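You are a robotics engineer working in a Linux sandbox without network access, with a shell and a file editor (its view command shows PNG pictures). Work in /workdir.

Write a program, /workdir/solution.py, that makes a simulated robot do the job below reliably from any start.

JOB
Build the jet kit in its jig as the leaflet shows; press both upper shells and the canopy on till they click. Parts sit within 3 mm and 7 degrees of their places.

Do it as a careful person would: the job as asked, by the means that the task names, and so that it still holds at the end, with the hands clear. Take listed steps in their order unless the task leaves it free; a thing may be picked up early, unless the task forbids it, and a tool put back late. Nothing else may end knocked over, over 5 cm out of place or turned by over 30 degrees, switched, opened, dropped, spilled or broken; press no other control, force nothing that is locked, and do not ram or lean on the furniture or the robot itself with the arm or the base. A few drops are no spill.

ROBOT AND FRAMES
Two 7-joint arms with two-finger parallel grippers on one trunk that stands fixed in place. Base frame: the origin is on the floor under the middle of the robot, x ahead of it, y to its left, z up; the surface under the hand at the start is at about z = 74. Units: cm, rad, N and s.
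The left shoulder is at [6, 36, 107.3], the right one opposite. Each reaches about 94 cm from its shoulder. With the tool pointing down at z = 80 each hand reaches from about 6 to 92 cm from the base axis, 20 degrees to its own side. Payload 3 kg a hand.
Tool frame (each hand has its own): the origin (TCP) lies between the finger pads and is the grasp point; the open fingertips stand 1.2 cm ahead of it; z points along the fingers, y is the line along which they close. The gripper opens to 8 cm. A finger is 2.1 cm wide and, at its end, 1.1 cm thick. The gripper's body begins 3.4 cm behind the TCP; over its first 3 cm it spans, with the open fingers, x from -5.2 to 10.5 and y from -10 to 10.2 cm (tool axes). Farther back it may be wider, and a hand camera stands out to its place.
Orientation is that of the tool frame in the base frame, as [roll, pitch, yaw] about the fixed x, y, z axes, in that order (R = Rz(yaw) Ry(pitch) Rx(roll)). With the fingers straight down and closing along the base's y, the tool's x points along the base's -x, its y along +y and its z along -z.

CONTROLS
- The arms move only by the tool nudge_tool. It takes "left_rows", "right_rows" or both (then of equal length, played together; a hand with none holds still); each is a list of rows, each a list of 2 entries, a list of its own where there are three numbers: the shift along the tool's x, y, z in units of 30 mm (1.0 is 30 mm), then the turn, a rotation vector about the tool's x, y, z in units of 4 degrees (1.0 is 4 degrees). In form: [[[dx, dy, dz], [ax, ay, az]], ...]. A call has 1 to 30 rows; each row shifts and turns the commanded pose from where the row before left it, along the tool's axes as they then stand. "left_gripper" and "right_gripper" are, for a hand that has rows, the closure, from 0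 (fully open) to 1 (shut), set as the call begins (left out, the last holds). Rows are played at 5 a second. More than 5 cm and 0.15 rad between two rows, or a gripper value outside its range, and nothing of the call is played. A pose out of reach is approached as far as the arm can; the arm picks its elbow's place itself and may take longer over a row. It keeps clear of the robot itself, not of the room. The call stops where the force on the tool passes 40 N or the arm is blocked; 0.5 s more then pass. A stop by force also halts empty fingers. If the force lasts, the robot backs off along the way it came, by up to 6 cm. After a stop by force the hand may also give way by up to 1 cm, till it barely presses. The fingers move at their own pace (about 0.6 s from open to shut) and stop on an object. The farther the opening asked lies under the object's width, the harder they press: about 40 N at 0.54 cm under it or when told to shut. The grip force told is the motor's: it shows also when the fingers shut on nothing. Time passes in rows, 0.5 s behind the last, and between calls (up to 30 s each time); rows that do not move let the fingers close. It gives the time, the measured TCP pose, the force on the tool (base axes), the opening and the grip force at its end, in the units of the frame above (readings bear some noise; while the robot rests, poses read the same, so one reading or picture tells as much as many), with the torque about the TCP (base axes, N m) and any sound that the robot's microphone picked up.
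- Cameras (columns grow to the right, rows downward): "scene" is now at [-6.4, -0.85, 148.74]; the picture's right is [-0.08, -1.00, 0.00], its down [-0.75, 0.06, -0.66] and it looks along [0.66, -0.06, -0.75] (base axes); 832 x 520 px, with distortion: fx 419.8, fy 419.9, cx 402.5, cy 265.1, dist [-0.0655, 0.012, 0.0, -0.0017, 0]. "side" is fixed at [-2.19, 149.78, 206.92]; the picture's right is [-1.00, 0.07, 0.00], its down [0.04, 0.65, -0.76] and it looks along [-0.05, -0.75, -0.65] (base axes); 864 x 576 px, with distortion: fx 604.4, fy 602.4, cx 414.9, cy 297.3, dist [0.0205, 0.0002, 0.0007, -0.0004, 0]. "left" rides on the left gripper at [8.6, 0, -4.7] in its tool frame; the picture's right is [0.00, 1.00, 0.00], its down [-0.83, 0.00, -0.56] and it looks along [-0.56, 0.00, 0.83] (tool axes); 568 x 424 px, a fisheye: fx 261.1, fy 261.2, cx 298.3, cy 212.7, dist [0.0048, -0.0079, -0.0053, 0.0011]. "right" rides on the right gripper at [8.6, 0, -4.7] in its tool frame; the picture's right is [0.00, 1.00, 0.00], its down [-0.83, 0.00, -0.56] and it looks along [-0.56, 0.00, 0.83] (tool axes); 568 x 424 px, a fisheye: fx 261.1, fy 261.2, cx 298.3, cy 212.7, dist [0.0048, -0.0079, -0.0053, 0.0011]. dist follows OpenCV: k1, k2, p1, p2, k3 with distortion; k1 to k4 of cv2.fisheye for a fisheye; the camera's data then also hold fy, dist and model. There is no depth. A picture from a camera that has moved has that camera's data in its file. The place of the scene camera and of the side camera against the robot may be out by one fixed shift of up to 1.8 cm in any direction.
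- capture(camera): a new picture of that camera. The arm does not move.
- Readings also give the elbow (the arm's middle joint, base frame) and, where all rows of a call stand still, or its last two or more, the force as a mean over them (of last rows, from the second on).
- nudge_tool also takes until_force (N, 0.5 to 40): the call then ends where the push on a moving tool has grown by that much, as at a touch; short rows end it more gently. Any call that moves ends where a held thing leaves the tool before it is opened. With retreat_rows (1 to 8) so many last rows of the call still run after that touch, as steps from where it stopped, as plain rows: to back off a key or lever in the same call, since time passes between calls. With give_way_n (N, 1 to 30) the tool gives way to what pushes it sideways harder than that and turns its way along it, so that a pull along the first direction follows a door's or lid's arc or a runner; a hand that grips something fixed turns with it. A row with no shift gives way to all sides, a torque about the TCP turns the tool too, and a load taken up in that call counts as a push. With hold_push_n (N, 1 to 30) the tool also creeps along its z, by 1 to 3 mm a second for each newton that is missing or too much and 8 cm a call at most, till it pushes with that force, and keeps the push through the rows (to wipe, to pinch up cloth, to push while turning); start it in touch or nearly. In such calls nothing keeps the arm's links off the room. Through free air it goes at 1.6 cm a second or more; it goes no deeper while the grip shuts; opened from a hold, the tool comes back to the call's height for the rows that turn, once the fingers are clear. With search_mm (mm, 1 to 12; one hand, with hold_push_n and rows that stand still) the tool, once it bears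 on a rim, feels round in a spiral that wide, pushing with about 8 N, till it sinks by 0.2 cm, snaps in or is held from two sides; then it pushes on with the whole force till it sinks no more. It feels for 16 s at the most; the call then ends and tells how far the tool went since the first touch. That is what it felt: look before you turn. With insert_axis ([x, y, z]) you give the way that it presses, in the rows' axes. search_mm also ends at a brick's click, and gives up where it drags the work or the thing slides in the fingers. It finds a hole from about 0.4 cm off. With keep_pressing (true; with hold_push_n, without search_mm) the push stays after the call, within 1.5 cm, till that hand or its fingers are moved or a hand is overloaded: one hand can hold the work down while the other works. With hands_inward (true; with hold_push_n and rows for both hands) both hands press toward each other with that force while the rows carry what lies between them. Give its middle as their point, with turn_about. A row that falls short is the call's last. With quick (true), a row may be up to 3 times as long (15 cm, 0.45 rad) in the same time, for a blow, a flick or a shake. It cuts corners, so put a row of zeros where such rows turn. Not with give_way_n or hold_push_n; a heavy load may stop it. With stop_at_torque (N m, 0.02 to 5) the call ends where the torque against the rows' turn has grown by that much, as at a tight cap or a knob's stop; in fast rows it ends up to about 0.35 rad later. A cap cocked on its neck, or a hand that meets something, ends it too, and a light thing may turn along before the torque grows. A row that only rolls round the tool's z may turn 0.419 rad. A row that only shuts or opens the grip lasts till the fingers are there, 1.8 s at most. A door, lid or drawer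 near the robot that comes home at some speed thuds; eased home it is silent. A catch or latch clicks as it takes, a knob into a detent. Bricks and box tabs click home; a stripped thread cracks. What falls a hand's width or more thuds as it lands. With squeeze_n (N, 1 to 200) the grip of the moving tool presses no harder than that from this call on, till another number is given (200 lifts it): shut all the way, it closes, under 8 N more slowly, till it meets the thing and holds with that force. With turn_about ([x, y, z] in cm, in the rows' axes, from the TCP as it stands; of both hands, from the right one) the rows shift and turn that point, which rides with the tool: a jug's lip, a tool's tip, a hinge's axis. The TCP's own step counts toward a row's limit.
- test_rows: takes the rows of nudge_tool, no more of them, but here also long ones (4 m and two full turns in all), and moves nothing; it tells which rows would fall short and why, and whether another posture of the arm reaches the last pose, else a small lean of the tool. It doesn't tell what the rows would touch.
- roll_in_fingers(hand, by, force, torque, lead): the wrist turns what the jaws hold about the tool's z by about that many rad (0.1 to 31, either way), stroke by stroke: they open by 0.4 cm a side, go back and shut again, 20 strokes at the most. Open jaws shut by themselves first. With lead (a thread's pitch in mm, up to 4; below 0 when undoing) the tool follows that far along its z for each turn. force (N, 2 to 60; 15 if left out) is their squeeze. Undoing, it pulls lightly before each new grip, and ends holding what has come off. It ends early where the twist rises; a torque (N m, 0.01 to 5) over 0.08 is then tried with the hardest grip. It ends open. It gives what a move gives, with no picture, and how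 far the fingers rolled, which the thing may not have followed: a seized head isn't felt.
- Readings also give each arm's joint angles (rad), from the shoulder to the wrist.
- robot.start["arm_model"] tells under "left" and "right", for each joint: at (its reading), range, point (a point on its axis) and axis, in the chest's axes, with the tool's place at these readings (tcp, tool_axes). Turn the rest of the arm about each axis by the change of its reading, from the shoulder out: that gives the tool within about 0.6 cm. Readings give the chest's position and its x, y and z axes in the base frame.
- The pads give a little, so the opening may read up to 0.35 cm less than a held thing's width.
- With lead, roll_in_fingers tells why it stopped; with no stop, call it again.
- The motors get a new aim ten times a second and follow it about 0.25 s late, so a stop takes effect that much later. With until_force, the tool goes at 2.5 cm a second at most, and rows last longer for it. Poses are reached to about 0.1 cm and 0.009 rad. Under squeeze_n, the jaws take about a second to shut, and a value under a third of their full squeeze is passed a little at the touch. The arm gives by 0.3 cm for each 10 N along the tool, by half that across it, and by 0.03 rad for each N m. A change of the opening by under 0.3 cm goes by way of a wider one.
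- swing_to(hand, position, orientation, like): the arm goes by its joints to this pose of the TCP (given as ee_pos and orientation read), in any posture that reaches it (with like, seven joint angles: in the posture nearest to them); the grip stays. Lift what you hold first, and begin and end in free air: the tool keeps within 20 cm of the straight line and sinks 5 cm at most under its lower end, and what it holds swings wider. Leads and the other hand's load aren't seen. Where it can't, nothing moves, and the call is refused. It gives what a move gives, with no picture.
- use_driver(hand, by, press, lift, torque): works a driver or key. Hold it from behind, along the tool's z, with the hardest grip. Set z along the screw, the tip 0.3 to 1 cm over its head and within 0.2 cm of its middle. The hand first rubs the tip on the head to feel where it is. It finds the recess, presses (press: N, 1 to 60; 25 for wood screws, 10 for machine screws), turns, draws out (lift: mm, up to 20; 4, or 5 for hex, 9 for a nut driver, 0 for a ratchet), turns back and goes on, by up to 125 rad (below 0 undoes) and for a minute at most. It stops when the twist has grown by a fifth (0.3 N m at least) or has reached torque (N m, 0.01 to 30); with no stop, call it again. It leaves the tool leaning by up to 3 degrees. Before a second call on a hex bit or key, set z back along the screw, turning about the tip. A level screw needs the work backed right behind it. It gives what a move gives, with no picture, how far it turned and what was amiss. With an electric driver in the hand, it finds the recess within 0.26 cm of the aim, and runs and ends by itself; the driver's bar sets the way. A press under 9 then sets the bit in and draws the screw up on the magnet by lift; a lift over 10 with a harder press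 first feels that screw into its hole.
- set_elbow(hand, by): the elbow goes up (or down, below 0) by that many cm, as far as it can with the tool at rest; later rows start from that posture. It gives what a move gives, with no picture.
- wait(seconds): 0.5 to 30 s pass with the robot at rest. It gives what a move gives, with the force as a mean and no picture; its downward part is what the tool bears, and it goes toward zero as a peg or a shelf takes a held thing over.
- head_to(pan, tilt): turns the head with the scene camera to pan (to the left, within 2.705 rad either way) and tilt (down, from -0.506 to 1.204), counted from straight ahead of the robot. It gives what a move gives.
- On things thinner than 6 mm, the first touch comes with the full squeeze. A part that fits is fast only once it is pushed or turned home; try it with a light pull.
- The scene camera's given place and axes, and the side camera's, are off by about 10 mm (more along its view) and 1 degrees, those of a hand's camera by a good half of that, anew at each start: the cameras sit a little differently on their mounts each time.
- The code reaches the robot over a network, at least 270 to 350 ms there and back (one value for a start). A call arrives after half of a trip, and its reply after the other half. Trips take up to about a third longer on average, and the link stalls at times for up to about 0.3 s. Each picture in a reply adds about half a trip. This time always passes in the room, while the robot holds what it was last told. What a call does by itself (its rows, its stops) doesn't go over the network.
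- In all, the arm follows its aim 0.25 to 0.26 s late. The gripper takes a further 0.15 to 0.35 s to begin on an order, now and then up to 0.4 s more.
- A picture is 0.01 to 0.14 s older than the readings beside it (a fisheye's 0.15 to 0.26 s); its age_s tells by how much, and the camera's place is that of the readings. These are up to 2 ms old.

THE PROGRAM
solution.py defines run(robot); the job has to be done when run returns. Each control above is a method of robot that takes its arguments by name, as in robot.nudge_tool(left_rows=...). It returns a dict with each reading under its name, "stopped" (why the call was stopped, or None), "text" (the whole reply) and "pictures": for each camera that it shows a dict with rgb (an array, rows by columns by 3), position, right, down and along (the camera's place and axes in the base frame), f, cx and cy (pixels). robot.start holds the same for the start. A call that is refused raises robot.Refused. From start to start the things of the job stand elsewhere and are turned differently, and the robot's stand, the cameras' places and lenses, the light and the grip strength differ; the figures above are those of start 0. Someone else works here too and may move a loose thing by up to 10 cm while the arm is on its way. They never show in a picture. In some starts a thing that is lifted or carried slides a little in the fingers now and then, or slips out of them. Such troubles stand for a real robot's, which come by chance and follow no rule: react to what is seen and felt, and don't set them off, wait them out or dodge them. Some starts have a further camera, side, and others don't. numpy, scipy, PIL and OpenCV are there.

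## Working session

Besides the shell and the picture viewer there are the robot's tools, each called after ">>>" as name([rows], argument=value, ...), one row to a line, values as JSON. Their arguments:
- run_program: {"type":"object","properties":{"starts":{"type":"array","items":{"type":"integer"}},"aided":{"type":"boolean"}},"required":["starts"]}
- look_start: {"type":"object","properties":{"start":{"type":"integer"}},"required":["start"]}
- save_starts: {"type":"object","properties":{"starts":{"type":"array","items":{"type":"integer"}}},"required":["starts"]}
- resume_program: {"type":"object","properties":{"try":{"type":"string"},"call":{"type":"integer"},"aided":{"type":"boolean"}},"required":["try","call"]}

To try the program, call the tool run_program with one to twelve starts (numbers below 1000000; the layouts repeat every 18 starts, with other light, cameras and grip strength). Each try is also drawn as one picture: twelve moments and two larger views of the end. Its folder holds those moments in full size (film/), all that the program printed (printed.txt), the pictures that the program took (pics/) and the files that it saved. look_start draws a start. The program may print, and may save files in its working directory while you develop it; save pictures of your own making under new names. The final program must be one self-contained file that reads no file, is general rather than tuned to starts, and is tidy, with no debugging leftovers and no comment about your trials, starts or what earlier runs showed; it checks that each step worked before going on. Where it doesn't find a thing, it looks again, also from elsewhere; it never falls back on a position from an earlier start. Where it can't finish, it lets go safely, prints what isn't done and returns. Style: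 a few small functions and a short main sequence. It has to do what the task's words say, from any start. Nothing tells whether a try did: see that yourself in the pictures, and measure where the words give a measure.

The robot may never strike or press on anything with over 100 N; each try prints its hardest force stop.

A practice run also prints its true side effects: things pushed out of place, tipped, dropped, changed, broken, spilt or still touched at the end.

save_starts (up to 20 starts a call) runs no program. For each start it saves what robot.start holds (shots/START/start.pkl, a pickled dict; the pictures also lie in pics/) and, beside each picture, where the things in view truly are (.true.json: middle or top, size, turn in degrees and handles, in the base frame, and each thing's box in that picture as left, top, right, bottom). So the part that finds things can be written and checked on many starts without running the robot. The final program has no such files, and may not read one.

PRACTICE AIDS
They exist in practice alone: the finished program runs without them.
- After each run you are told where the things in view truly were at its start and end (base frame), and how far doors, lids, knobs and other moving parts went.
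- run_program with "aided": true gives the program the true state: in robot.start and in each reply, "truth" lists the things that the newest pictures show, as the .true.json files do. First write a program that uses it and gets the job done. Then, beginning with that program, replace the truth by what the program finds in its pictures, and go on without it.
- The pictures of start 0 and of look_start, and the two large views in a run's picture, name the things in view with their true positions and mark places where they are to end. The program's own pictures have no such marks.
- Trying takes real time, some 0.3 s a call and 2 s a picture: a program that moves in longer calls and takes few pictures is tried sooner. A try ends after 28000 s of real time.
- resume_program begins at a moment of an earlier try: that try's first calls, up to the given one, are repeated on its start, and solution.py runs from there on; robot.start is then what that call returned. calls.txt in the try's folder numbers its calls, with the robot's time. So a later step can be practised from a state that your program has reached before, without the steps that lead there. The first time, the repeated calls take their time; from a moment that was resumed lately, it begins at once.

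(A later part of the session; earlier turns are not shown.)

```bash
cd /workdir && cat src/g_kit.py src/j_plan.py
```

```text
# ---------------------------------------------------------------- the kit

@dataclass(frozen=True)
class Step:
    """A part's place in the frame of the part that takes it, how far it goes in, and which way."""
    kind: str
    at: tuple
    depth: float
    host: str = "hull"
    way: tuple = (0, 0, -1)
    clicks: bool = False


LEAFLET = [
    Step("tub", (-4.01, 0, 2.62), .35), Step("ballast", (-8.59, 0, 2.62), .36),
    Step("seat", (-1.28, 0, .37), 1.4, "tub"), Step("seat", (1.52, 0, .37), 1.4, "tub"),
    Step("intake", (-1.91, 3.09, 2.62), .27), Step("intake", (-1.91, -3.09, 2.62), .27),
    Step("engine", (11, 1.7, 3.62), .68), Step("engine", (11, -1.7, 3.62), .68),
    Step("tailplane", (16.65, 0, 2.62), .3), Step("spar", (5.39, 0, 2.62), .45),
    Step("front shell", (-4.88, 0, 2.6), 2.4, clicks=True), Step("rear shell", (.42, 0, 2.6), 2.6, clicks=True),
    Step("fin", (15.27, 2.62, 2.75), .86, "rear shell"), Step("fin", (15.27, -2.62, 2.75), .86, "rear shell"),
    Step("canopy", (.87, 0, 2.36), 1.1, "front shell", clicks=True),
    Step("nozzle", (19, 1.7, 3.87), 1.5, way=(-1, 0, 0)), Step("nozzle", (19, -1.7, 3.87), 1.5, way=(-1, 0, 0)),
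    Step("nose cone", (-10.41, 0, 3.4), 1.6, way=(1, 0, 0)),
    Step("starboard wing", (-.24, 4.3, .96), 3.9, "spar", (0, -1, 0)),
    Step("port wing", (-.24, -4.3, .96), 3.9, "spar", (0, 1, 0))]
INSIDE, OUTSIDE = LEAFLET[:10], LEAFLET[10:]

# Where the rests on the mat hold a part, if it lies in one.
CRADLES = {"engine": [(11.17, -11, 1), (20.97, -11, 1)], "nozzle": [(27.84, -12.47, 1.1), (33.64, -12.47, 1.1)],
           "fin": [(41.35, -8.15, 0), (41.35, -12.95, 0)], "nose cone": [(-15.5, -13.03, 1.72)],
           "starboard wing": [(39.75, .5, 1.74)], "port wing": [(29.78, 13, 1.74)]}


@dataclass(frozen=True)
class Pinch:
    """Two opposite faces of a part: their middle, their turn from facing y, and their length and height.

    The fingers go at least least_bite past the faces' top, and keep some spare room from the rest of the part.
    """
    middle: tuple
    facing: tuple
    size: tuple
    cost: float = 0
    least_bite: float = .45
    spare: float = .25

    def axes(self, lean):
        return turn(*self.facing) @ turn(y=lean) @ FINGERS_DOWN


SIDES, ENDS, FLATS = (0, 0, 0), (0, 0, 90), (90, 0, 0)
PINCHES = {
    "tub": [Pinch((0, 0, .8), SIDES, (5, 1.5)), Pinch((0, 0, .9), ENDS, (2.5, 1.3), 1.5)],
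    "ballast": [Pinch((0, 0, .75), SIDES, (1.5, 1.5)), Pinch((0, 0, .75), ENDS, (1.7, 1.5))],
    "seat": [Pinch((.38, 0, 1.9), SIDES, (.6, 1.25), least_bite=.7), Pinch((0, 0, .65), SIDES, (1.3, 1.3), .5),
             Pinch((.34, 0, 2.15), ENDS, (.9, 1.4), 1, .7), Pinch((0, 0, .65), ENDS, (1.3, 1.3), .5)],
    "intake": [Pinch((0, 0, 1.2), SIDES, (3.4, 2.1)), Pinch((0, 0, 2), ENDS, (1.45, .65), 1.5, .8),
               Pinch((0, 0, 1.14), FLATS, (3.4, 1.45), .5)],
    "engine": [Pinch((0, 0, 0), ENDS, (1.1, 1.1), least_bite=.7), Pinch((.6, 0, 0), SIDES, (3, .6), 1.5, .6)],
    "tailplane": [Pinch((0, 0, 1.4), ENDS, (2.3, .85)), Pinch((0, 0, 1.4), SIDES, (2.3, .85), .2)],
    "spar": [Pinch((0, 0, 1.5), ENDS, (2.8, 1.7)), Pinch((0, 0, 1.8), SIDES, (2.8, 1.1), .2)],
    "front shell": [Pinch((-1, 0, 1.25), SIDES, (4.5, 1.9), least_bite=.8)],
    "rear shell": [Pinch((5.8, 0, 3.4), SIDES, (2.1, 1), least_bite=1, spare=.06)],
    "fin": [Pinch((1, 0, 3.4), SIDES, (2.2, 2.2), least_bite=1)],
    "canopy": [Pinch((.3, 0, .7), SIDES, (3, 1.1), least_bite=.7), Pinch((0, 0, .35), ENDS, (2.4, .7), 1)],
    "nozzle": [Pinch((1.2, 0, 0), SIDES, (.1, .1), least_bite=.42), Pinch((1.3, 0, 0), ENDS, (1.1, 1.1), least_bite=1)],
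    "nose cone": [Pinch((-1, 0, 0), (roll, 0, 0), (1.8, .6), least_bite=.85) for roll in (0, -15, 15)],
    **{kind: [Pinch((1.7, side * 4.2, 0), (roll, 0, 90 - side * sweep), (3, .6), cost, bite)
              for sweep, roll, cost, bite in ((19, 0, 0, .75), (12, 0, .3, .75), (19, 0, 3, .55), (19, -3, 3, .65), (19, 3, 3, .65))]
       for kind, side in (("starboard wing", 1), ("port wing", -1))}}
PRESS_POINTS = {"front shell": (-3.8, 0, 2.49), "rear shell": (6.8, 0, 3.85), "canopy": (.3, 0, 1.82)}
SQUEEZE = 35
FINGERTIP, PAD_HALF_WIDTH, PAD_BACK = 1.25, 1.05, -.6
LEAST_PLAY = .7
SPAR_SOCKET, SPAR_SOCKET_WIDTH = (5.39, 0, DECK + .1 + FINGERTIP), 3.23
HULL_NOSE, HULL_NOSE_WIDTH = (-9.6, 0, 3.9), 3.55


def hand_boxes(closed, opened):
    return np.concatenate([finger_boxes(closed, opened), PALM + [[-.3], [.3]]])


def distance_to(boxes, points, most):
    """How near any of the points comes to any of the boxes, up to a limit."""
    points = points[((points > boxes[:, 0].min(0) - most) & (points < boxes[:, 1].max(0) + most)).all(1)]
    outside = np.maximum(np.maximum(boxes[:, :1] - points, points - boxes[:, 1:]), 0)
    return np.sqrt(dot(outside, outside).min(initial=most ** 2))


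@dataclass(frozen=True, eq=False)
class Grip:
    """A pose of the tool in a part's frame."""
    tool: np.ndarray
    width: float
    cost: float


def pad_places(pinch, axes):
    """Places of the TCP (along the tool's axes) at which the pads cover enough of a pinch's faces, with their costs."""
    face = lattice(np.linspace(-.5, .5, 11), [0], np.linspace(-.5, .5, 9)).reshape(-1, 3) * (pinch.size[0], 0, pinch.size[1])
    face, middle = (face @ turn(*pinch.facing).T + pinch.middle) @ axes, np.array(pinch.middle) @ axes
    reach = min(np.ptp(face[:, 0]) / 2 // .5 * .5, 1.5)
    for bite, aside in itertools.product(pinch.least_bite + np.array([0, .25, .55, .95]), np.arange(-reach, reach + .1, .5)):
        tcp = np.array([middle[0] + aside, middle[1], face[:, 2].min() + bite - FINGERTIP])
        covered = face[under_pads(face - tcp)]
        share = len(covered) / len(face) * np.prod(pinch.size) / min(2, np.prod(pinch.size))
        if share > .3:
            yield tcp, pinch.cost + .6 / min(share, 1.2) + .5 * norm(covered.mean(0) - middle)


def under_pads(points, margin=0.0):
    return (np.abs(points[:, 0]) < PAD_HALF_WIDTH + margin) & (points[:, 2] > PAD_BACK) & (points[:, 2] < FINGERTIP + margin)


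@cache
def grips(kind, pinch, lean):
    """The ways to take a pinch with a leaning tool in which only the pads touch the part; a list for each camera side."""
    points, axes = np.vstack([SHAPES[kind].skin, SHAPES[kind].edges]), pinch.axes(lean)
    points = points[norm(points - pinch.middle, axis=1) < 12]
    across = (points - pinch.middle) @ turn(*pinch.facing)
    widest = np.ptp(across[(np.abs(across[:, ::2]) < np.array(pinch.size) / 2 + .1).all(1), 1]) + .2
    found = {0: [], 180: []}
    for tcp, cost in sorted(pad_places(pinch, axes), key=lambda entry: entry[1]):
        local = points @ axes - tcp
        ends = np.sort(local[under_pads(local, .1), 1])[[0, -1]]
        width, off = np.ptp(ends), (0, ends.mean(), 0)
        boxes = hand_boxes(width + LEAST_PLAY, width + LEAST_PLAY)
        for flip in found if width < min(widest, FULL_OPENING - LEAST_PLAY) else ():
            if distance_to(boxes, (local - off) @ turn(z=flip), .3) > pinch.spare:
                found[flip].append(Grip(pose(axes @ (tcp + off), axes @ turn(z=flip)), width, cost))
    return [family for family in found.values() if family]


# ---------------------------------------------------------------- choosing grips and places

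SHOVE = 5


@dataclass
class Plan:
    """An arm and a grip that take a part from a start to a goal, and the shift from there to where its last stroke begins."""
    arm: Arm
    grip: Grip
    start: np.ndarray
    goal: np.ndarray
    stroke: np.ndarray
    cost: float = 0

    def stations(self):
        taken, left = self.start @ self.grip.tool, self.goal @ self.grip.tool
        return [taken, left, shifted(left, self.stroke), shifted(taken, 5 * UP), shifted(left, self.stroke + 3 * UP)]


def families(kind, start, goal):
    """The grips, in lists of like ones, with which the tool points down both at a start and at a goal."""
    for same, pinch, lean in itertools.product(symmetries(kind), PINCHES[kind], range(0, 360, 6)):
        downward = -np.array([(start @ same)[2, :3], goal[2, :3]]) @ pinch.axes(lean)[:, 2]
        if downward.min() > .45:
            for family in grips(kind, pinch, lean):
                yield start @ same, family, 4 * (1 - downward).sum()


def tightness(bench, plan, clouds):
    """A cost for the lack of room round the hand at both ends of a plan; infinite where it does not fit."""
    (taken, left, begun, *_), width, cost = plan.stations(), plan.grip.width, 0
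    for tool, cloud, play, least in ((left, clouds[1], 0, .08), (taken, clouds[0], LEAST_PLAY, .12), (begun, clouds[1], 0, .1),
                                     (left, clouds[1], LEAST_PLAY, 0)):
        room = bench.room(tool, hand_boxes(width, width + play), cloud, .6)
        if room < least:
            return np.inf
        cost += .2 / (room + .05) - .2 / .65
    return cost


def grazed(bench, thing):
    """The nozzles stand just a finger's thickness apart, so a finger that holds one may graze the other."""
    return [other for other in bench.parts if other.step and other.kind == thing.kind == "nozzle"]


def best_plan(bench, thing, start, goal, stroke=UP):
    """The easiest way to take a thing from one pose to another in one grip, or None."""
    choices, plans = list(families(thing.kind, start, goal)), []
    for arm in bench.arms if choices else ():
        stations = [Plan(arm, family[0], begin, goal, stroke).stations() for begin, family, _ in choices]
        strains = arm.postures(np.reshape(stations, (-1, 4, 4)))[1].reshape(len(choices), -1).max(1)
        plans += [Plan(arm, grip, begin, goal, stroke, strain + leaning + grip.cost)
                  for strain, (begin, family, leaning) in zip(strains, choices) if strain < np.inf for grip in family]
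    cloud, best, least = bench.obstacles(thing, *grazed(bench, thing)), None, np.inf
    offsets = [cloud - moved(end, PINCHES[thing.kind][0].middle) for end in (start, goal)]
    clouds = [cloud[(norm(offset, axis=1) < 20) & (offset[:, 2] > -2.5 - norm(offset, axis=1) / 3)] for offset in offsets]
    for plan in sorted(plans, key=lambda plan: plan.cost):
        if plan.cost < least:
            plan.cost += tightness(bench, plan, clouds)
        if plan.cost < least and np.isfinite(plan.arm.postures(plan.stations())[1]).all():
            best, least = plan, plan.cost
    return best


def fitting_plan(bench, thing, start, step):
    goal = bench.place(step)
    return best_plan(bench, thing, start, goal, -goal[:3, :3] @ step.way * (step.depth + 1))


def room_map(bench, thing):
    """A function that tells how far points (in the mat's frame) are from other things and from the jet to be."""
    def cells(points):
        return tuple(np.moveaxis(np.clip((points[..., :2] + (80, 40)) / CELL, 0, np.subtract(free.shape, 1)).astype(int), -1, 0))
    taken = np.vstack([moved(bench.table, SURROUNDINGS), *(other.cloud for other in bench.known(thing)),
                       *(moved(bench.place(step), SHAPES[step.kind].cloud) for step in LEAFLET if "wing" not in step.kind)])
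    free = np.ones((int(160 / CELL), int(80 / CELL)), np.uint8)
    free[cells(moved(inv(bench.mat), taken))] = 0
    room = cv2.distanceTransform(free, cv2.DIST_L2, 3) * CELL
    return lambda points: room[cells(points)]


def open_places(bench, thing, start, rest):
    """Clear places on the mat, or on the table to its left, where a part can lie in a rest; the handiest first."""
    room_at, now, found = room_map(bench, thing), inv(bench.mat) @ start, []
    spots = lattice(np.arange(-53, 46), np.arange(-15, 16), [0]).reshape(-1, 3)
    spots[:, 2] = bench.ground(moved(bench.mat, spots)) - bench.mat[2, 3]
    spots = spots[spots[:, 2] > -2]
    rest = shifted(rest, -moved(rest, thing.shape.centre) * (1, 1, 0))
    corners, shadow = moved(rest, thing.shape.corners), moved(rest, thing.shape.cloud) * (1, 1, 0)
    shadow = shadow[np.unique((shadow / .6).round(), axis=0, return_index=True)[1]]
    heading = Rotation.from_matrix(now[:3, :3] @ rest[:3, :3].T).as_quat()
    bother = (norm(spots - moved(inv(bench.mat), (55, 0, 75)), axis=1) / 20 - spots[:, 2] / 2
              + norm(spots - moved(now, thing.shape.centre), axis=1) / 25)
    for yaw in range(-180, 180, 30):
        axes = turn(z=yaw + np.degrees(2 * np.arctan2(heading[2], heading[3])))
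        on_mat = within(MAT_CORNERS, spots[:, None] + corners[corners[:, 2] < .2] @ axes.T, .6).all(1)
        beside = spots[:, 0] + (corners @ axes[0]).max() < MAT_CORNERS[0, 0] - 1.5
        least = room_at(spots[:, None] + shadow @ axes.T).min(1) * (on_mat | beside)
        costs = np.where(least > 1.1, 2 / np.clip(least, .1, 4) + abs(yaw) / 150 + bother, np.inf)
        for _ in range(4):
            best = costs.argmin()
            found.append((costs[best], bench.mat @ pose(spots[best], axes) @ rest))
            costs[norm(spots - spots[best], axis=1) < 8] = np.inf
    return [where for cost, where in sorted(found, key=lambda entry: entry[0]) if cost < np.inf]


def interim_plan(bench, thing, start, step, moves=3):
    """The first of a few moves that leave a part in an open place so that it can be fitted from there, or None."""
    if not best_plan(bench, thing, start, start) or not fitting_plan(bench, thing, bench.place(step), step):
        return None
    upright, *others = rests(thing.kind)
    tries = [(upright, tilt) for tilt in ((0, 8, 16) if start[2, 2] < .7 else (0,)) if start[2, 2] > -.5]
    if start[2, 2] < .7 and moves > 1:
        tries += [(rest, 12) for rest in others if rest[2, 2] > start[2, 2] + .5]
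        tries += [(max(others, key=lambda rest: rest[2, :3] @ start[2, :3]), 0)] * (moves == 3)
    for rest, tilt in tries:
        found, enough, sequels = [], 4 if rest is upright and moves == 3 else 1, 0
        for goal in open_places(bench, thing, start, rest)[:24]:
            plan = len(found) < enough and sequels < 8 and best_plan(bench, thing, start, tipped_back(thing, start, goal, tilt))
            sequel = plan and (fitting_plan(bench, thing, goal, step) if rest is upright else
                               interim_plan(bench, thing, goal, step, moves - 1))
            sequels += bool(plan) and rest is not upright
            if sequel:
                plan.cost += sequel.cost + norm(goal[:3, 3] - start[:3, 3]) / 20
                found.append(plan)
        if found:
            return min(found, key=lambda plan: plan.cost)
    return None


def tipped_back(thing, start, goal, angle):
    """A resting pose tipped a little toward the way that the thing lies now, so that the hand has less far to turn."""
    axis = unit(np.cross(goal[:3, :3] @ start[2, :3], UP))
    tipped = pose(goal[:3, 3], Rotation.from_rotvec(np.radians(angle) * axis).as_matrix() @ goal[:3, :3])
    return shifted(tipped, UP * (moved(goal, thing.shape.corners)[:, 2].min() - moved(tipped, thing.shape.corners)[:, 2].min()))


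def way_out(bench, thing):
    """The shift that takes a part from under whatever hangs over it, if anything does."""
    others, points = KDTree(bench.obstacles(thing)), thing.cloud
    for far, heading in itertools.product((0, 2, 4, 6), range(0, 360, 30)):
        aside = far * turn(z=heading)[:, 0]
        path = np.vstack([np.linspace(aside / 5, aside, 5) + .5 * UP, aside + np.arange(1, 7, .5)[:, None] * UP])
        if all(others.query(points + shift, distance_upper_bound=.1)[0].min() > .1 for shift in path[0 if far else 6:]):
            return aside
    return np.zeros(3)


def shoves(bench, thing):
    """Ways to push a part toward open ground, or to tip one up that lies on its side, with tool poses to begin at."""
    cloud, points, on_side = bench.obstacles(thing), thing.cloud, abs(thing.where[2, 2]) < .5
    others, tall = KDTree(cloud), KDTree(cloud[cloud[:, 2] > bench.mat[2, 3] + 4])
    low, high = points[:, 2].min() + .2, max(points[:, 2].min() + .2, points[:, 2].max() - .8)
    ways = [way for way in (turn(z=heading)[:, 0] for heading in range(0, 360, 20))
            if all(others.query(points + far * way)[0].min() > .08 * far for far in range(1, SHOVE + 1))]
    ways.sort(key=lambda way: 30 * on_side * way @ thing.where[:3, 2] - min(tall.query(thing.centre + SHOVE * way)[0], 12))
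    for way, level in itertools.product(ways, (high,) if on_side else (low, high)):
        offsets = points - thing.centre
        behind = (offsets[np.abs(offsets @ np.cross(UP, way)) < 1.9] @ way).min() - PAD_HALF_WIDTH - .6
        at, heading = np.r_[(thing.centre + behind * way)[:2], level + FINGERTIP], np.degrees(np.arctan2(way[1], way[0]))
        tools = [pose(at, turn(z=heading + yaw) @ FINGERS_DOWN) for yaw in (0, 180)]
        yield way, [tool for tool in tools if bench.room(shifted(tool, SHOVE * way), hand_boxes(0, 0), cloud, .3) > .1]
```

```bash
cd /workdir && cat src/i_look.py
```

```text
# ---------------------------------------------------------------- looking

PRESENT = .22
USUAL = {"tub": .44, "ballast": .27, "seat": .41, "intake": .48, "engine": .41, "tailplane": .57, "spar": .62, "front shell": .48,
         "rear shell": .5, "fin": .41, "canopy": .6, "nozzle": .4, "nose cone": .56, "starboard wing": .8, "port wing": .8}
PRESENT_ON_JET = {"ballast": .35, "canopy": .38, "front shell": .3, "engine": .28, "nozzle": .28}
WHOLE_BENCH = np.array([(-58, -21), (62, 27.0)])


def glimpse_mat(bench):
    """A first idea of where the mat is, from the head's camera."""
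    for arm in bench.arms:
        bench.park(arm)
    for pan, tilt in ((0, .85), (.3, .85), (-.3, .85), (0, 1.1), (0, .6)):
        bench.robot.head_to(pan=pan, tilt=tilt)
        mat = mat_outline([Picture(bench.robot.capture(camera="scene")["pictures"]["scene"])], bench.mat, .4)
        if mat is not None:
            return mat
    raise Trouble("the cutting mat is not in sight")


def fly_over(bench, arm, height=23):
    """Pictures of an arm's half of the bench, with the camera turned differently for each."""
    columns, way = ((-44, -27, -10), -1) if arm.side == "left" else ((41, 24, 7), 1)
    spots = [(x, y, 0) for y, order in ((-15, 1), (0, -1), (15, 1)) for x in columns[::order]]
    return [picture for count, spot in enumerate(moved(bench.table, spots))
            for picture in bench.view(arm, spot + height * UP, spot, way * (26 * count - 30))]


def on_grid(grid, rough):
    """The mat's frame from a frame on any crossing of its grid and a rough idea of it."""
    lines = (moved(inv(grid), rough[:3, 3])[:2] + GRID_CROSSING) / GRID_PITCH
    return grid @ pose((*lines.round() * GRID_PITCH - GRID_CROSSING, 0))


def survey(bench):
    """Calibrate the hand cameras, and find the mat, the hull and the parts; True once that is done."""
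    bench.mat = bench.table = glimpse_mat(bench)
    pictures = []
    for arm in bench.arms:
        arm.mount = arm.given_mount
        own = fly_over(bench, arm)
        grid, pictures = calibrate(arm, own, bench.mat), pictures + own
    rough = mat_outline(pictures, bench.mat, .3)
    bench.mat = bench.table = bench.fixtures.where = on_grid(grid, bench.mat if rough is None else rough)
    bench.hull.where = refine(SHAPES["hull"], bench.mat, nearest(pictures, bench.mat[:3, 3], 6), (.2, .2, .02, .1, .1, 1))[0]
    for kind, places in CRADLES.items():
        for thing, at in zip([thing for thing in bench.parts if thing.kind == kind], places):
            thing.where = bench.mat @ pose(at)
    sweep = Sweep(pictures, bench.mat, WHOLE_BENCH)
    for thing in sorted(bench.parts, key=lambda thing: -thing.shape.radius):
        if thing.where is None:
            match = find(bench, thing, sweep)
            note("found", thing.kind, match)
            thing.where = match.where if match.quality > PRESENT else None
    return True


def find(bench, thing, sweep, *ruled_out):
    """The best match for a part in a sweep, away from other things and from points that are ruled out."""
    taken = np.vstack([moved(bench.table, SURROUNDINGS), *(other.cloud for other in bench.known(thing)), *ruled_out])
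    return search(thing.kind, sweep, moved(inv(bench.mat), taken), lambda point: bench.in_the_way(point, thing))


def follow_mat(bench, pictures):
    """Take up a small shift of the mat from the grid in some pictures."""
    grid = bench.mat @ pose((*GRID_CROSSING, 0))
    for _ in range(2):
        marks = [grid_marks(picture, grid) for picture in pictures]
        for spread in (12, 6, 3, 1.5, .7):
            axis, place, pixel, slope = grid_equations(pictures, marks, grid)
            if min(np.bincount(axis, minlength=2)) < 30:
                return
            step = grid_step(axis, place, pixel, slope[:, 6:], spread)[0]
            grid = grid @ twist([*step[:2], 0, 0, 0, step[2]])
    bench.shift_mat(grid @ pose((*-GRID_CROSSING, 0)))


def cradle_under(bench, kind, where):
    """The point of the cradle that holds a part in a pose, or None."""
    return next((at for at in moved(bench.mat, CRADLES.get(kind, np.zeros((0, 3)))) if norm(at - where[:3, 3]) < .6), None)


def rested(bench, kind, where, pictures, others):
    """A measured pose made level where the part plainly lies flat on the ground or in its cradle."""
    shape, centre = SHAPES[kind], moved(where, SHAPES[kind].centre)
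    if kind in ROUND and abs(where[2, 0]) < .7:
        where = where @ pose(axes=turn(x=-np.degrees(np.arctan2(where[2, 1], where[2, 2]))))
    rest = max(rests(kind), key=lambda rest: rest[2, :3] @ where[2, :3])
    tilt = Rotation.align_vectors([UP], [where[:3, :3] @ rest[2, :3]])[0]
    level = pose(centre, tilt.as_matrix()) @ pose(-centre) @ where
    cradle = cradle_under(bench, kind, where)
    rise = bench.ground(centre) - moved(level, shape.corners)[:, 2].min() if cradle is None else cradle[2] - level[2, 3]
    off = max(tilt.magnitude() * shape.radius / (.2 + .01 * shape.radius), abs(rise) / .25)
    level, support = refine(shape, shifted(level, rise * UP), pictures, (.2, .2, .005, .05, .05, 3), reaches=(4, 2), others=others)
    as_measured = refine(shape, where, pictures, (.1, .1, .1, 1, 1, 1), reaches=(2,), others=others)[1]
    return level if off < 1 or off < 3 and support > .92 * as_measured else where


def askew(shape, where):
    """Poses near one, as of a part that has caught on a rim."""
    middle, tilt = pose(shape.centre), min(.25, .8 / shape.radius)
    return [where @ middle @ twist(np.r_[.55 * side + .25 * UP, lean * np.cross(UP, side)]) @ inv(middle)
            for side in np.vstack([np.eye(3)[:2], -np.eye(3)[:2]]) for lean in (-tilt, tilt)]


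def close_look(bench, thing, guess):
    """The match for a loose part that may lie near a guess, from close by; of no quality if it is not there."""
    thing.where, centre = guess, moved(guess, thing.shape.centre)
    pictures = bench.views_of(centre, max(12, 1.7 * thing.shape.radius))
    others, on_jet = bench.in_the_way(centre, thing), bench.on_jet(guess, thing.shape)
    match = best_of(matched(thing.kind, where, pictures, bench.mat, others=others)
                    for where in [guess] + askew(thing.shape, guess) * on_jet)
    if pictures and (thing.kind not in CRADLES or not is_sure(thing, match)):
        patch = moved(inv(bench.mat), centre)[:2] + [[-1.5], [1.5]]
        match = best_of([match, find(bench, thing, Sweep(pictures, bench.mat, patch, thing.shape.radius + 2))])
    for _ in range(3 if match.quality else 0):
        match = best_of([match, matched(thing.kind, match.where, pictures, bench.mat, others=others)])
    note("close", thing.kind, match)
    enough = PRESENT_ON_JET.get(thing.kind, PRESENT) if bench.on_jet(match.where, thing.shape) else PRESENT
    enough *= 1 if cradle_under(bench, thing.kind, match.where) is None else .65
    return Match(rested(bench, thing.kind, match.where, pictures, others), match.quality) if match.quality > enough else NO_MATCH


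def is_sure(thing, match):
    return match.quality > .72 * USUAL[thing.kind]


def found_in(bench, thing, sweep, tried):
    """The best two poses for a part in a sweep, away from the points that were tried before."""
    for _ in range(2):
        match = find(bench, thing, sweep, *tried)
        note("wide", thing.kind, sweep.rise, match)
        if match.quality < .7 * PRESENT:
            return
        yield match.where
        tried.append(moved(match.where, thing.shape.cloud))


def guesses_near(bench, thing, last, tried):
    """Where a part may be: where it was last, on the ground near there, in its place, or on other things."""
    yield last
    centre = np.r_[moved(last, thing.shape.centre)[:2], bench.mat[2, 3]]
    pictures, patch = bench.views_of(centre, 21, 4), moved(inv(bench.mat), centre)[:2] + [[-13], [13]]
    yield from found_in(bench, thing, Sweep(pictures, bench.mat, patch), tried)
    free = [bench.place(step) for step in LEAFLET if step.kind == thing.kind and not bench.is_done(step)]
    yield from (place for place in free if norm((place[:3, 3] - centre)[:2]) < 10)
    yield from found_in(bench, thing, Sweep(pictures, bench.mat, patch, rise=6), [])


def guesses_anywhere(bench, thing, tried):
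    for height in (21, 25):
        pictures = [picture for arm in bench.arms for picture in fly_over(bench, arm, height)]
        yield from found_in(bench, thing, Sweep(pictures, bench.mat, WHOLE_BENCH), tried)


def locate(bench, thing):
    """Measure a loose part, wherever it has got to; a poor match is taken only if there is no better one near by."""
    best, tried = NO_MATCH, []
    near = () if thing.where is None else guesses_near(bench, thing, thing.where, tried)
    for guesses in (near, guesses_anywhere(bench, thing, tried)):
        for guess in guesses:
            best = best_of([best, close_look(bench, thing, guess)])
            if is_sure(thing, best):
                break
        thing.where = best.where if best.quality else None
        if best.quality:
            return
    raise Lost(f"the {thing.kind} is nowhere to be seen")


def review(bench, point):
    """Look round a point, and find anew the loose parts that were near it and are not there any more."""
    pictures = bench.views_of(point, 21, 4)
    for thing in bench.loose():
        if norm((thing.centre - point)[:2]) < 17:
            match = matched(thing.kind, thing.where, pictures, bench.mat, others=bench.in_the_way(thing.centre, thing))
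            note("review", thing.kind, match, apart(thing.kind, thing.where, match.where))
            if match.quality < .8 * PRESENT or norm(moved(match.where, thing.shape.centre) - thing.centre) > .4:
                with suppress(Lost):
                    locate(bench, thing)


def take_imprint(bench, arm):
    """See that the fingers have closed on the part as planned, and note how it looks between them."""
    thing, picture = arm.load, arm.picture()
    imprint = Imprint(thing.shape, picture.tool @ arm.held, picture)
    note("held", thing.kind, imprint.support, likeness(thing.shape, imprint.seen, [picture], bench.mat), difference(arm.held, inv(picture.tool) @ imprint.seen))
    if imprint.support < .2 or likeness(thing.shape, imprint.seen, [picture], bench.mat) < .04:
        raise Trouble(f"the {thing.kind} does not sit in the fingers as it should")
    arm.imprint = imprint


def track_held(arm, picture):
    """Take up a slide of the held part in the fingers, if its imprint fits clearly better elsewhere."""
    def fitted(slide, spread, reaches):
        guess = picture.tool @ twist(slide) @ arm.held
        where, support = refine(arm.imprint, guess, [picture], spread, picture.tool[:3, :3], reaches)
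        return Match(inv(picture.tool) @ where, support - .12 * apart(arm.load.kind, inv(picture.tool) @ where, arm.held))
    still, slid = fitted(np.zeros(6), (.01, .01, .01, .1, .1, .1), (2,)), NO_MATCH
    for yaws, enough in (([0], .65), ((-.08, .08), .45)):
        if max(still.quality, slid.quality) < enough:
            slides = itertools.product(np.arange(-.8, .9, .4), [0], (-.4, 0, .4, .8), [0], np.arange(-.3, .4, .15), yaws)
            slid = best_of([slid, *(fitted(np.array(slide), (.2, .06, .2, 2, 5, 2), (5, 2)) for slide in slides)])
    note("track", arm.load.kind, len(arm.imprint.edges), still, slid, difference(arm.held, slid.where) if slid.quality else "")
    sank = (picture.tool @ (arm.held - slid.where))[2, 3] > .2
    if slid.quality > (1.22 if sank else 1.4) * still.quality + .03:
        arm.held = slid.where
    arm.load.where = picture.tool @ arm.held
    if max(still.quality, slid.quality) < .28:
        raise Trouble(f"the {arm.load.kind} has shifted in the fingers")


def measure_fitted(bench, thing, pictures, play):
    """Refine the pose of the hull, or of a part that sits level on it, by about so much."""
    spread = (play, play, .005, .05, .05, 20 * play / thing.shape.radius + .2)
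    thing.where = refine(thing.shape, thing.where, pictures, spread, bench.mat[:3, :3], (7, 4, 2) if play > .09 else (3, 2),
                         bench.in_the_way(thing.centre, thing))[0]


def misfit(bench, step, where):
    """How far a pose of a part stands out of the place of a step, how far aside it is, and by how many degrees it is turned."""
    place, middle = bench.place(step), pose(SHAPES[step.kind].centre)
    where = min((where @ same for same in symmetries(step.kind)), key=lambda where: norm(where - place))
    error = difference(place @ middle, where @ middle)
    note("misfit", step.kind, error)
    return -error[:3] @ step.way, norm(np.cross(error[:3], step.way)), np.degrees(norm(error[4:] if step.kind in ROUND else error[3:]))


def is_home(bench, step, where, out=0.0):
    """Whether a pose of a part is that of a step, or stands out of it by no more than so much."""
    proud, aside, angle = misfit(bench, step, where)
    most_aside, most_angle = (.65, 10) if not step.way[2] else (.45, 8) if step.depth > .8 else (.28, 6)
    return -.4 < proud < min(.22, .55 * step.depth) + out and aside < most_aside + min(out, .1) and angle < most_angle


def seen_home(bench, thing, step, pictures, out=0.0):
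    """Whether pictures show a part in the place of a step rather than caught beside it; updates its pose."""
    place, others = bench.place(step), bench.in_the_way(bench.place(step)[:3, 3], thing)
    proud = [place @ pose(-np.array(step.way) * out) for out in np.arange(.4, step.depth + .4, .5)]
    seated = matched(thing.kind, place, pictures, bench.mat, (.2, .2, .15, 2, 2, 3), others)
    rival = best_of(matched(thing.kind, where, pictures, bench.mat, others=others) for where in proud + askew(thing.shape, place))
    note("sits", thing.kind, seated, rival, difference(place, rival.where))
    match = seated if seated.quality > .87 * rival.quality else rival
    thing.where = match.where
    return is_home(bench, step, match.where, out) and match.quality > .5 * PRESENT


def look_at_jet(bench, point, height):
    """Pictures of a point on the jet from several sides; the mat and the hull are measured anew in them."""
    for last in (False, False, True):
        pictures = bench.views_of(point, height)
        follow_mat(bench, pictures)
        body = next((thing for thing in bench.parts if thing.kind == "rear shell" and thing.step), bench.hull)
        seen = refine(body.shape, body.where, pictures, (.2, .15, .1, .7, .5, 1), bench.mat[:3, :3], others=bench.in_the_way(point, body))
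        hull = seen[0] @ inv(body.where) @ bench.hull.where
        if last or (hull - bench.mat)[2, 3] < .35:
            break
        note("riding", difference(bench.mat, hull), seen[1])
        reseat_hull(bench, hull)
    measure_fitted(bench, bench.hull, pictures, .1)
    return pictures


def sight_spar(bench, step):
    """Measure how the bare end of the spar stands, since the spar has some play in the hull."""
    spar = bench.host(step)
    pictures = look_at_jet(bench, moved(bench.place(step), -2.5 * np.array(step.way)), 11)
    before = spar.where
    spar.where = refine(spar.shape, spar.where, pictures, (.08, .03, .005, 1.5, .05, 1), bench.mat[:3, :3], (4, 2),
                        bench.in_the_way(spar.centre, spar))[0]
    note("spar", difference(before, spar.where), difference(bench.hull.where @ pose((5.39, 0, 2.62)), spar.where))


def look_at_place(bench, step):
    """Pictures of the place of a step, in which the part that takes it is measured anew."""
    shape, host = SHAPES[step.kind], bench.host(step)
    pictures = look_at_jet(bench, moved(bench.place(step), shape.centre), max(12, 1.5 * shape.radius))
    if step.host == "spar":
        host.where = bench.place(host.step)
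    elif step.host != "hull":
        measure_fitted(bench, host, pictures, .08)
    return pictures


def inspect(bench, thing, step, out=0.0):
    """Look closely at a part that was let go in its place, and tell whether it sits there; a click has told already."""
    pictures = look_at_place(bench, step)
    if not seen_home(bench, thing, step, pictures, out) and not step.clicks:
        return False
    if step.way[2]:
        thing.where = bench.place(step)
        measure_fitted(bench, thing, pictures, .15)
    return True
```

```bash
cd /workdir
./lg 036_start108 150 330 | cut -c1-170 | head -60
```

```text
157 gap ballast -0.05 (-0.1 0.7 0.1) [-0.05 0.03 0.03|0.1 0.2 -0.2]
158   inhand TRUE[-0.02 -0.05  0.06] dyaw-180 tilt0/0
158 held ballast 0.42 0.92 [0.09 -0.03 0.02|-0.0 0.4 0.2]
162 DROP ballast 17/24 (-8.8 0.1 8.9) 0.00
162 !! Trying again, as I let go.
176 review ballast q0.06 0.25
190 wide ballast 0 q0.39
196   located TRUE[-0.16  0.02 -0.18] dyaw-180 tilt0/12
196 review intake q0.51 0.12
196 review intake q0.50 0.25
196 review spar q0.49 0.18
196 review nose cone q0.43 0.18
208   located TRUE[-0.01  0.05 -0.06] dyaw-179 tilt0/0
208 plan right w1.7 tcp[-0.14  0.    2.12] lean6/6 c3.2 from[-13.2   0.1   0. ]
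223 gap ballast -0.05 (0.4 0.3 0.5) [-0.03 0.12 0.15|0.4 0.0 0.2]
224   inhand TRUE[-0.01  0.12  0.02] dyaw-179 tilt1/0
224 held ballast 0.16 0.88 [-0.01 -0.01 0.00|-0.1 -0.0 -0.1]
224 !! Trying again, as the ballast does not sit in the fingers as it should.
238 review ballast q0.42 0.11
238 review intake q0.49 0.08
238 review intake q0.49 0.06
238 review spar q0.54 0.12
238 review nose cone q0.41 0.10
250   located TRUE[ 0.02  0.02 -0.06] dyaw180 tilt0/0
250 plan left w1.7 tcp[-0.05  0.    2.09] lean24/24 c3.5 from[-13.2  -0.    0. ]
261 gap ballast -0.04 (-0.5 -0.9 -0.7) [-0.03 -0.03 0.05|-0.3 -0.0 -0.1]
262   inhand TRUE[-0.03  0.01  0.05] dyaw180 tilt0/0
262 held ballast 0.03 0.41 [0.01 0.00 0.01|0.0 0.0 -0.0]
262 !! Trying again, as the ballast does not sit in the fingers as it should.
276 review ballast q0.43 0.18
276 review intake q0.51 0.10
276 review intake q0.50 0.05
276 review spar q0.55 0.13
276 review nose cone q0.43 0.08
288   located TRUE[ 0.01  0.03 -0.06] dyaw-180 tilt0/0
288 plan left w1.7 tcp[0.01 0.   2.33] lean18/18 c3.5 from[-13.2  -0.    0. ]
300 gap ballast -0.06 (0.0 -1.2 0.4) [0.00 -0.01 0.05|0.1 0.1 -0.3]
301   inhand TRUE[-0.04  0.06  0.07] dyaw-180 tilt0/0
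301 held ballast 0.05 0.93 [0.01 -0.00 -0.00|0.0 -0.0 0.0]
301 !! Trying again, as the ballast does not sit in the fingers as it should.
315 review ballast q0.41 0.13
315 review intake q0.53 0.10
315 review intake q0.49 0.05
315 review spar q0.54 0.14
315 review nose cone q0.44 0.09
327   located TRUE[-0.    0.02 -0.06] dyaw-179 tilt0/0
327 plan right w1.7 tcp[-0.14  0.    2.12] lean6/6 c4.4 from[-13.2  -0.    0. ]
```

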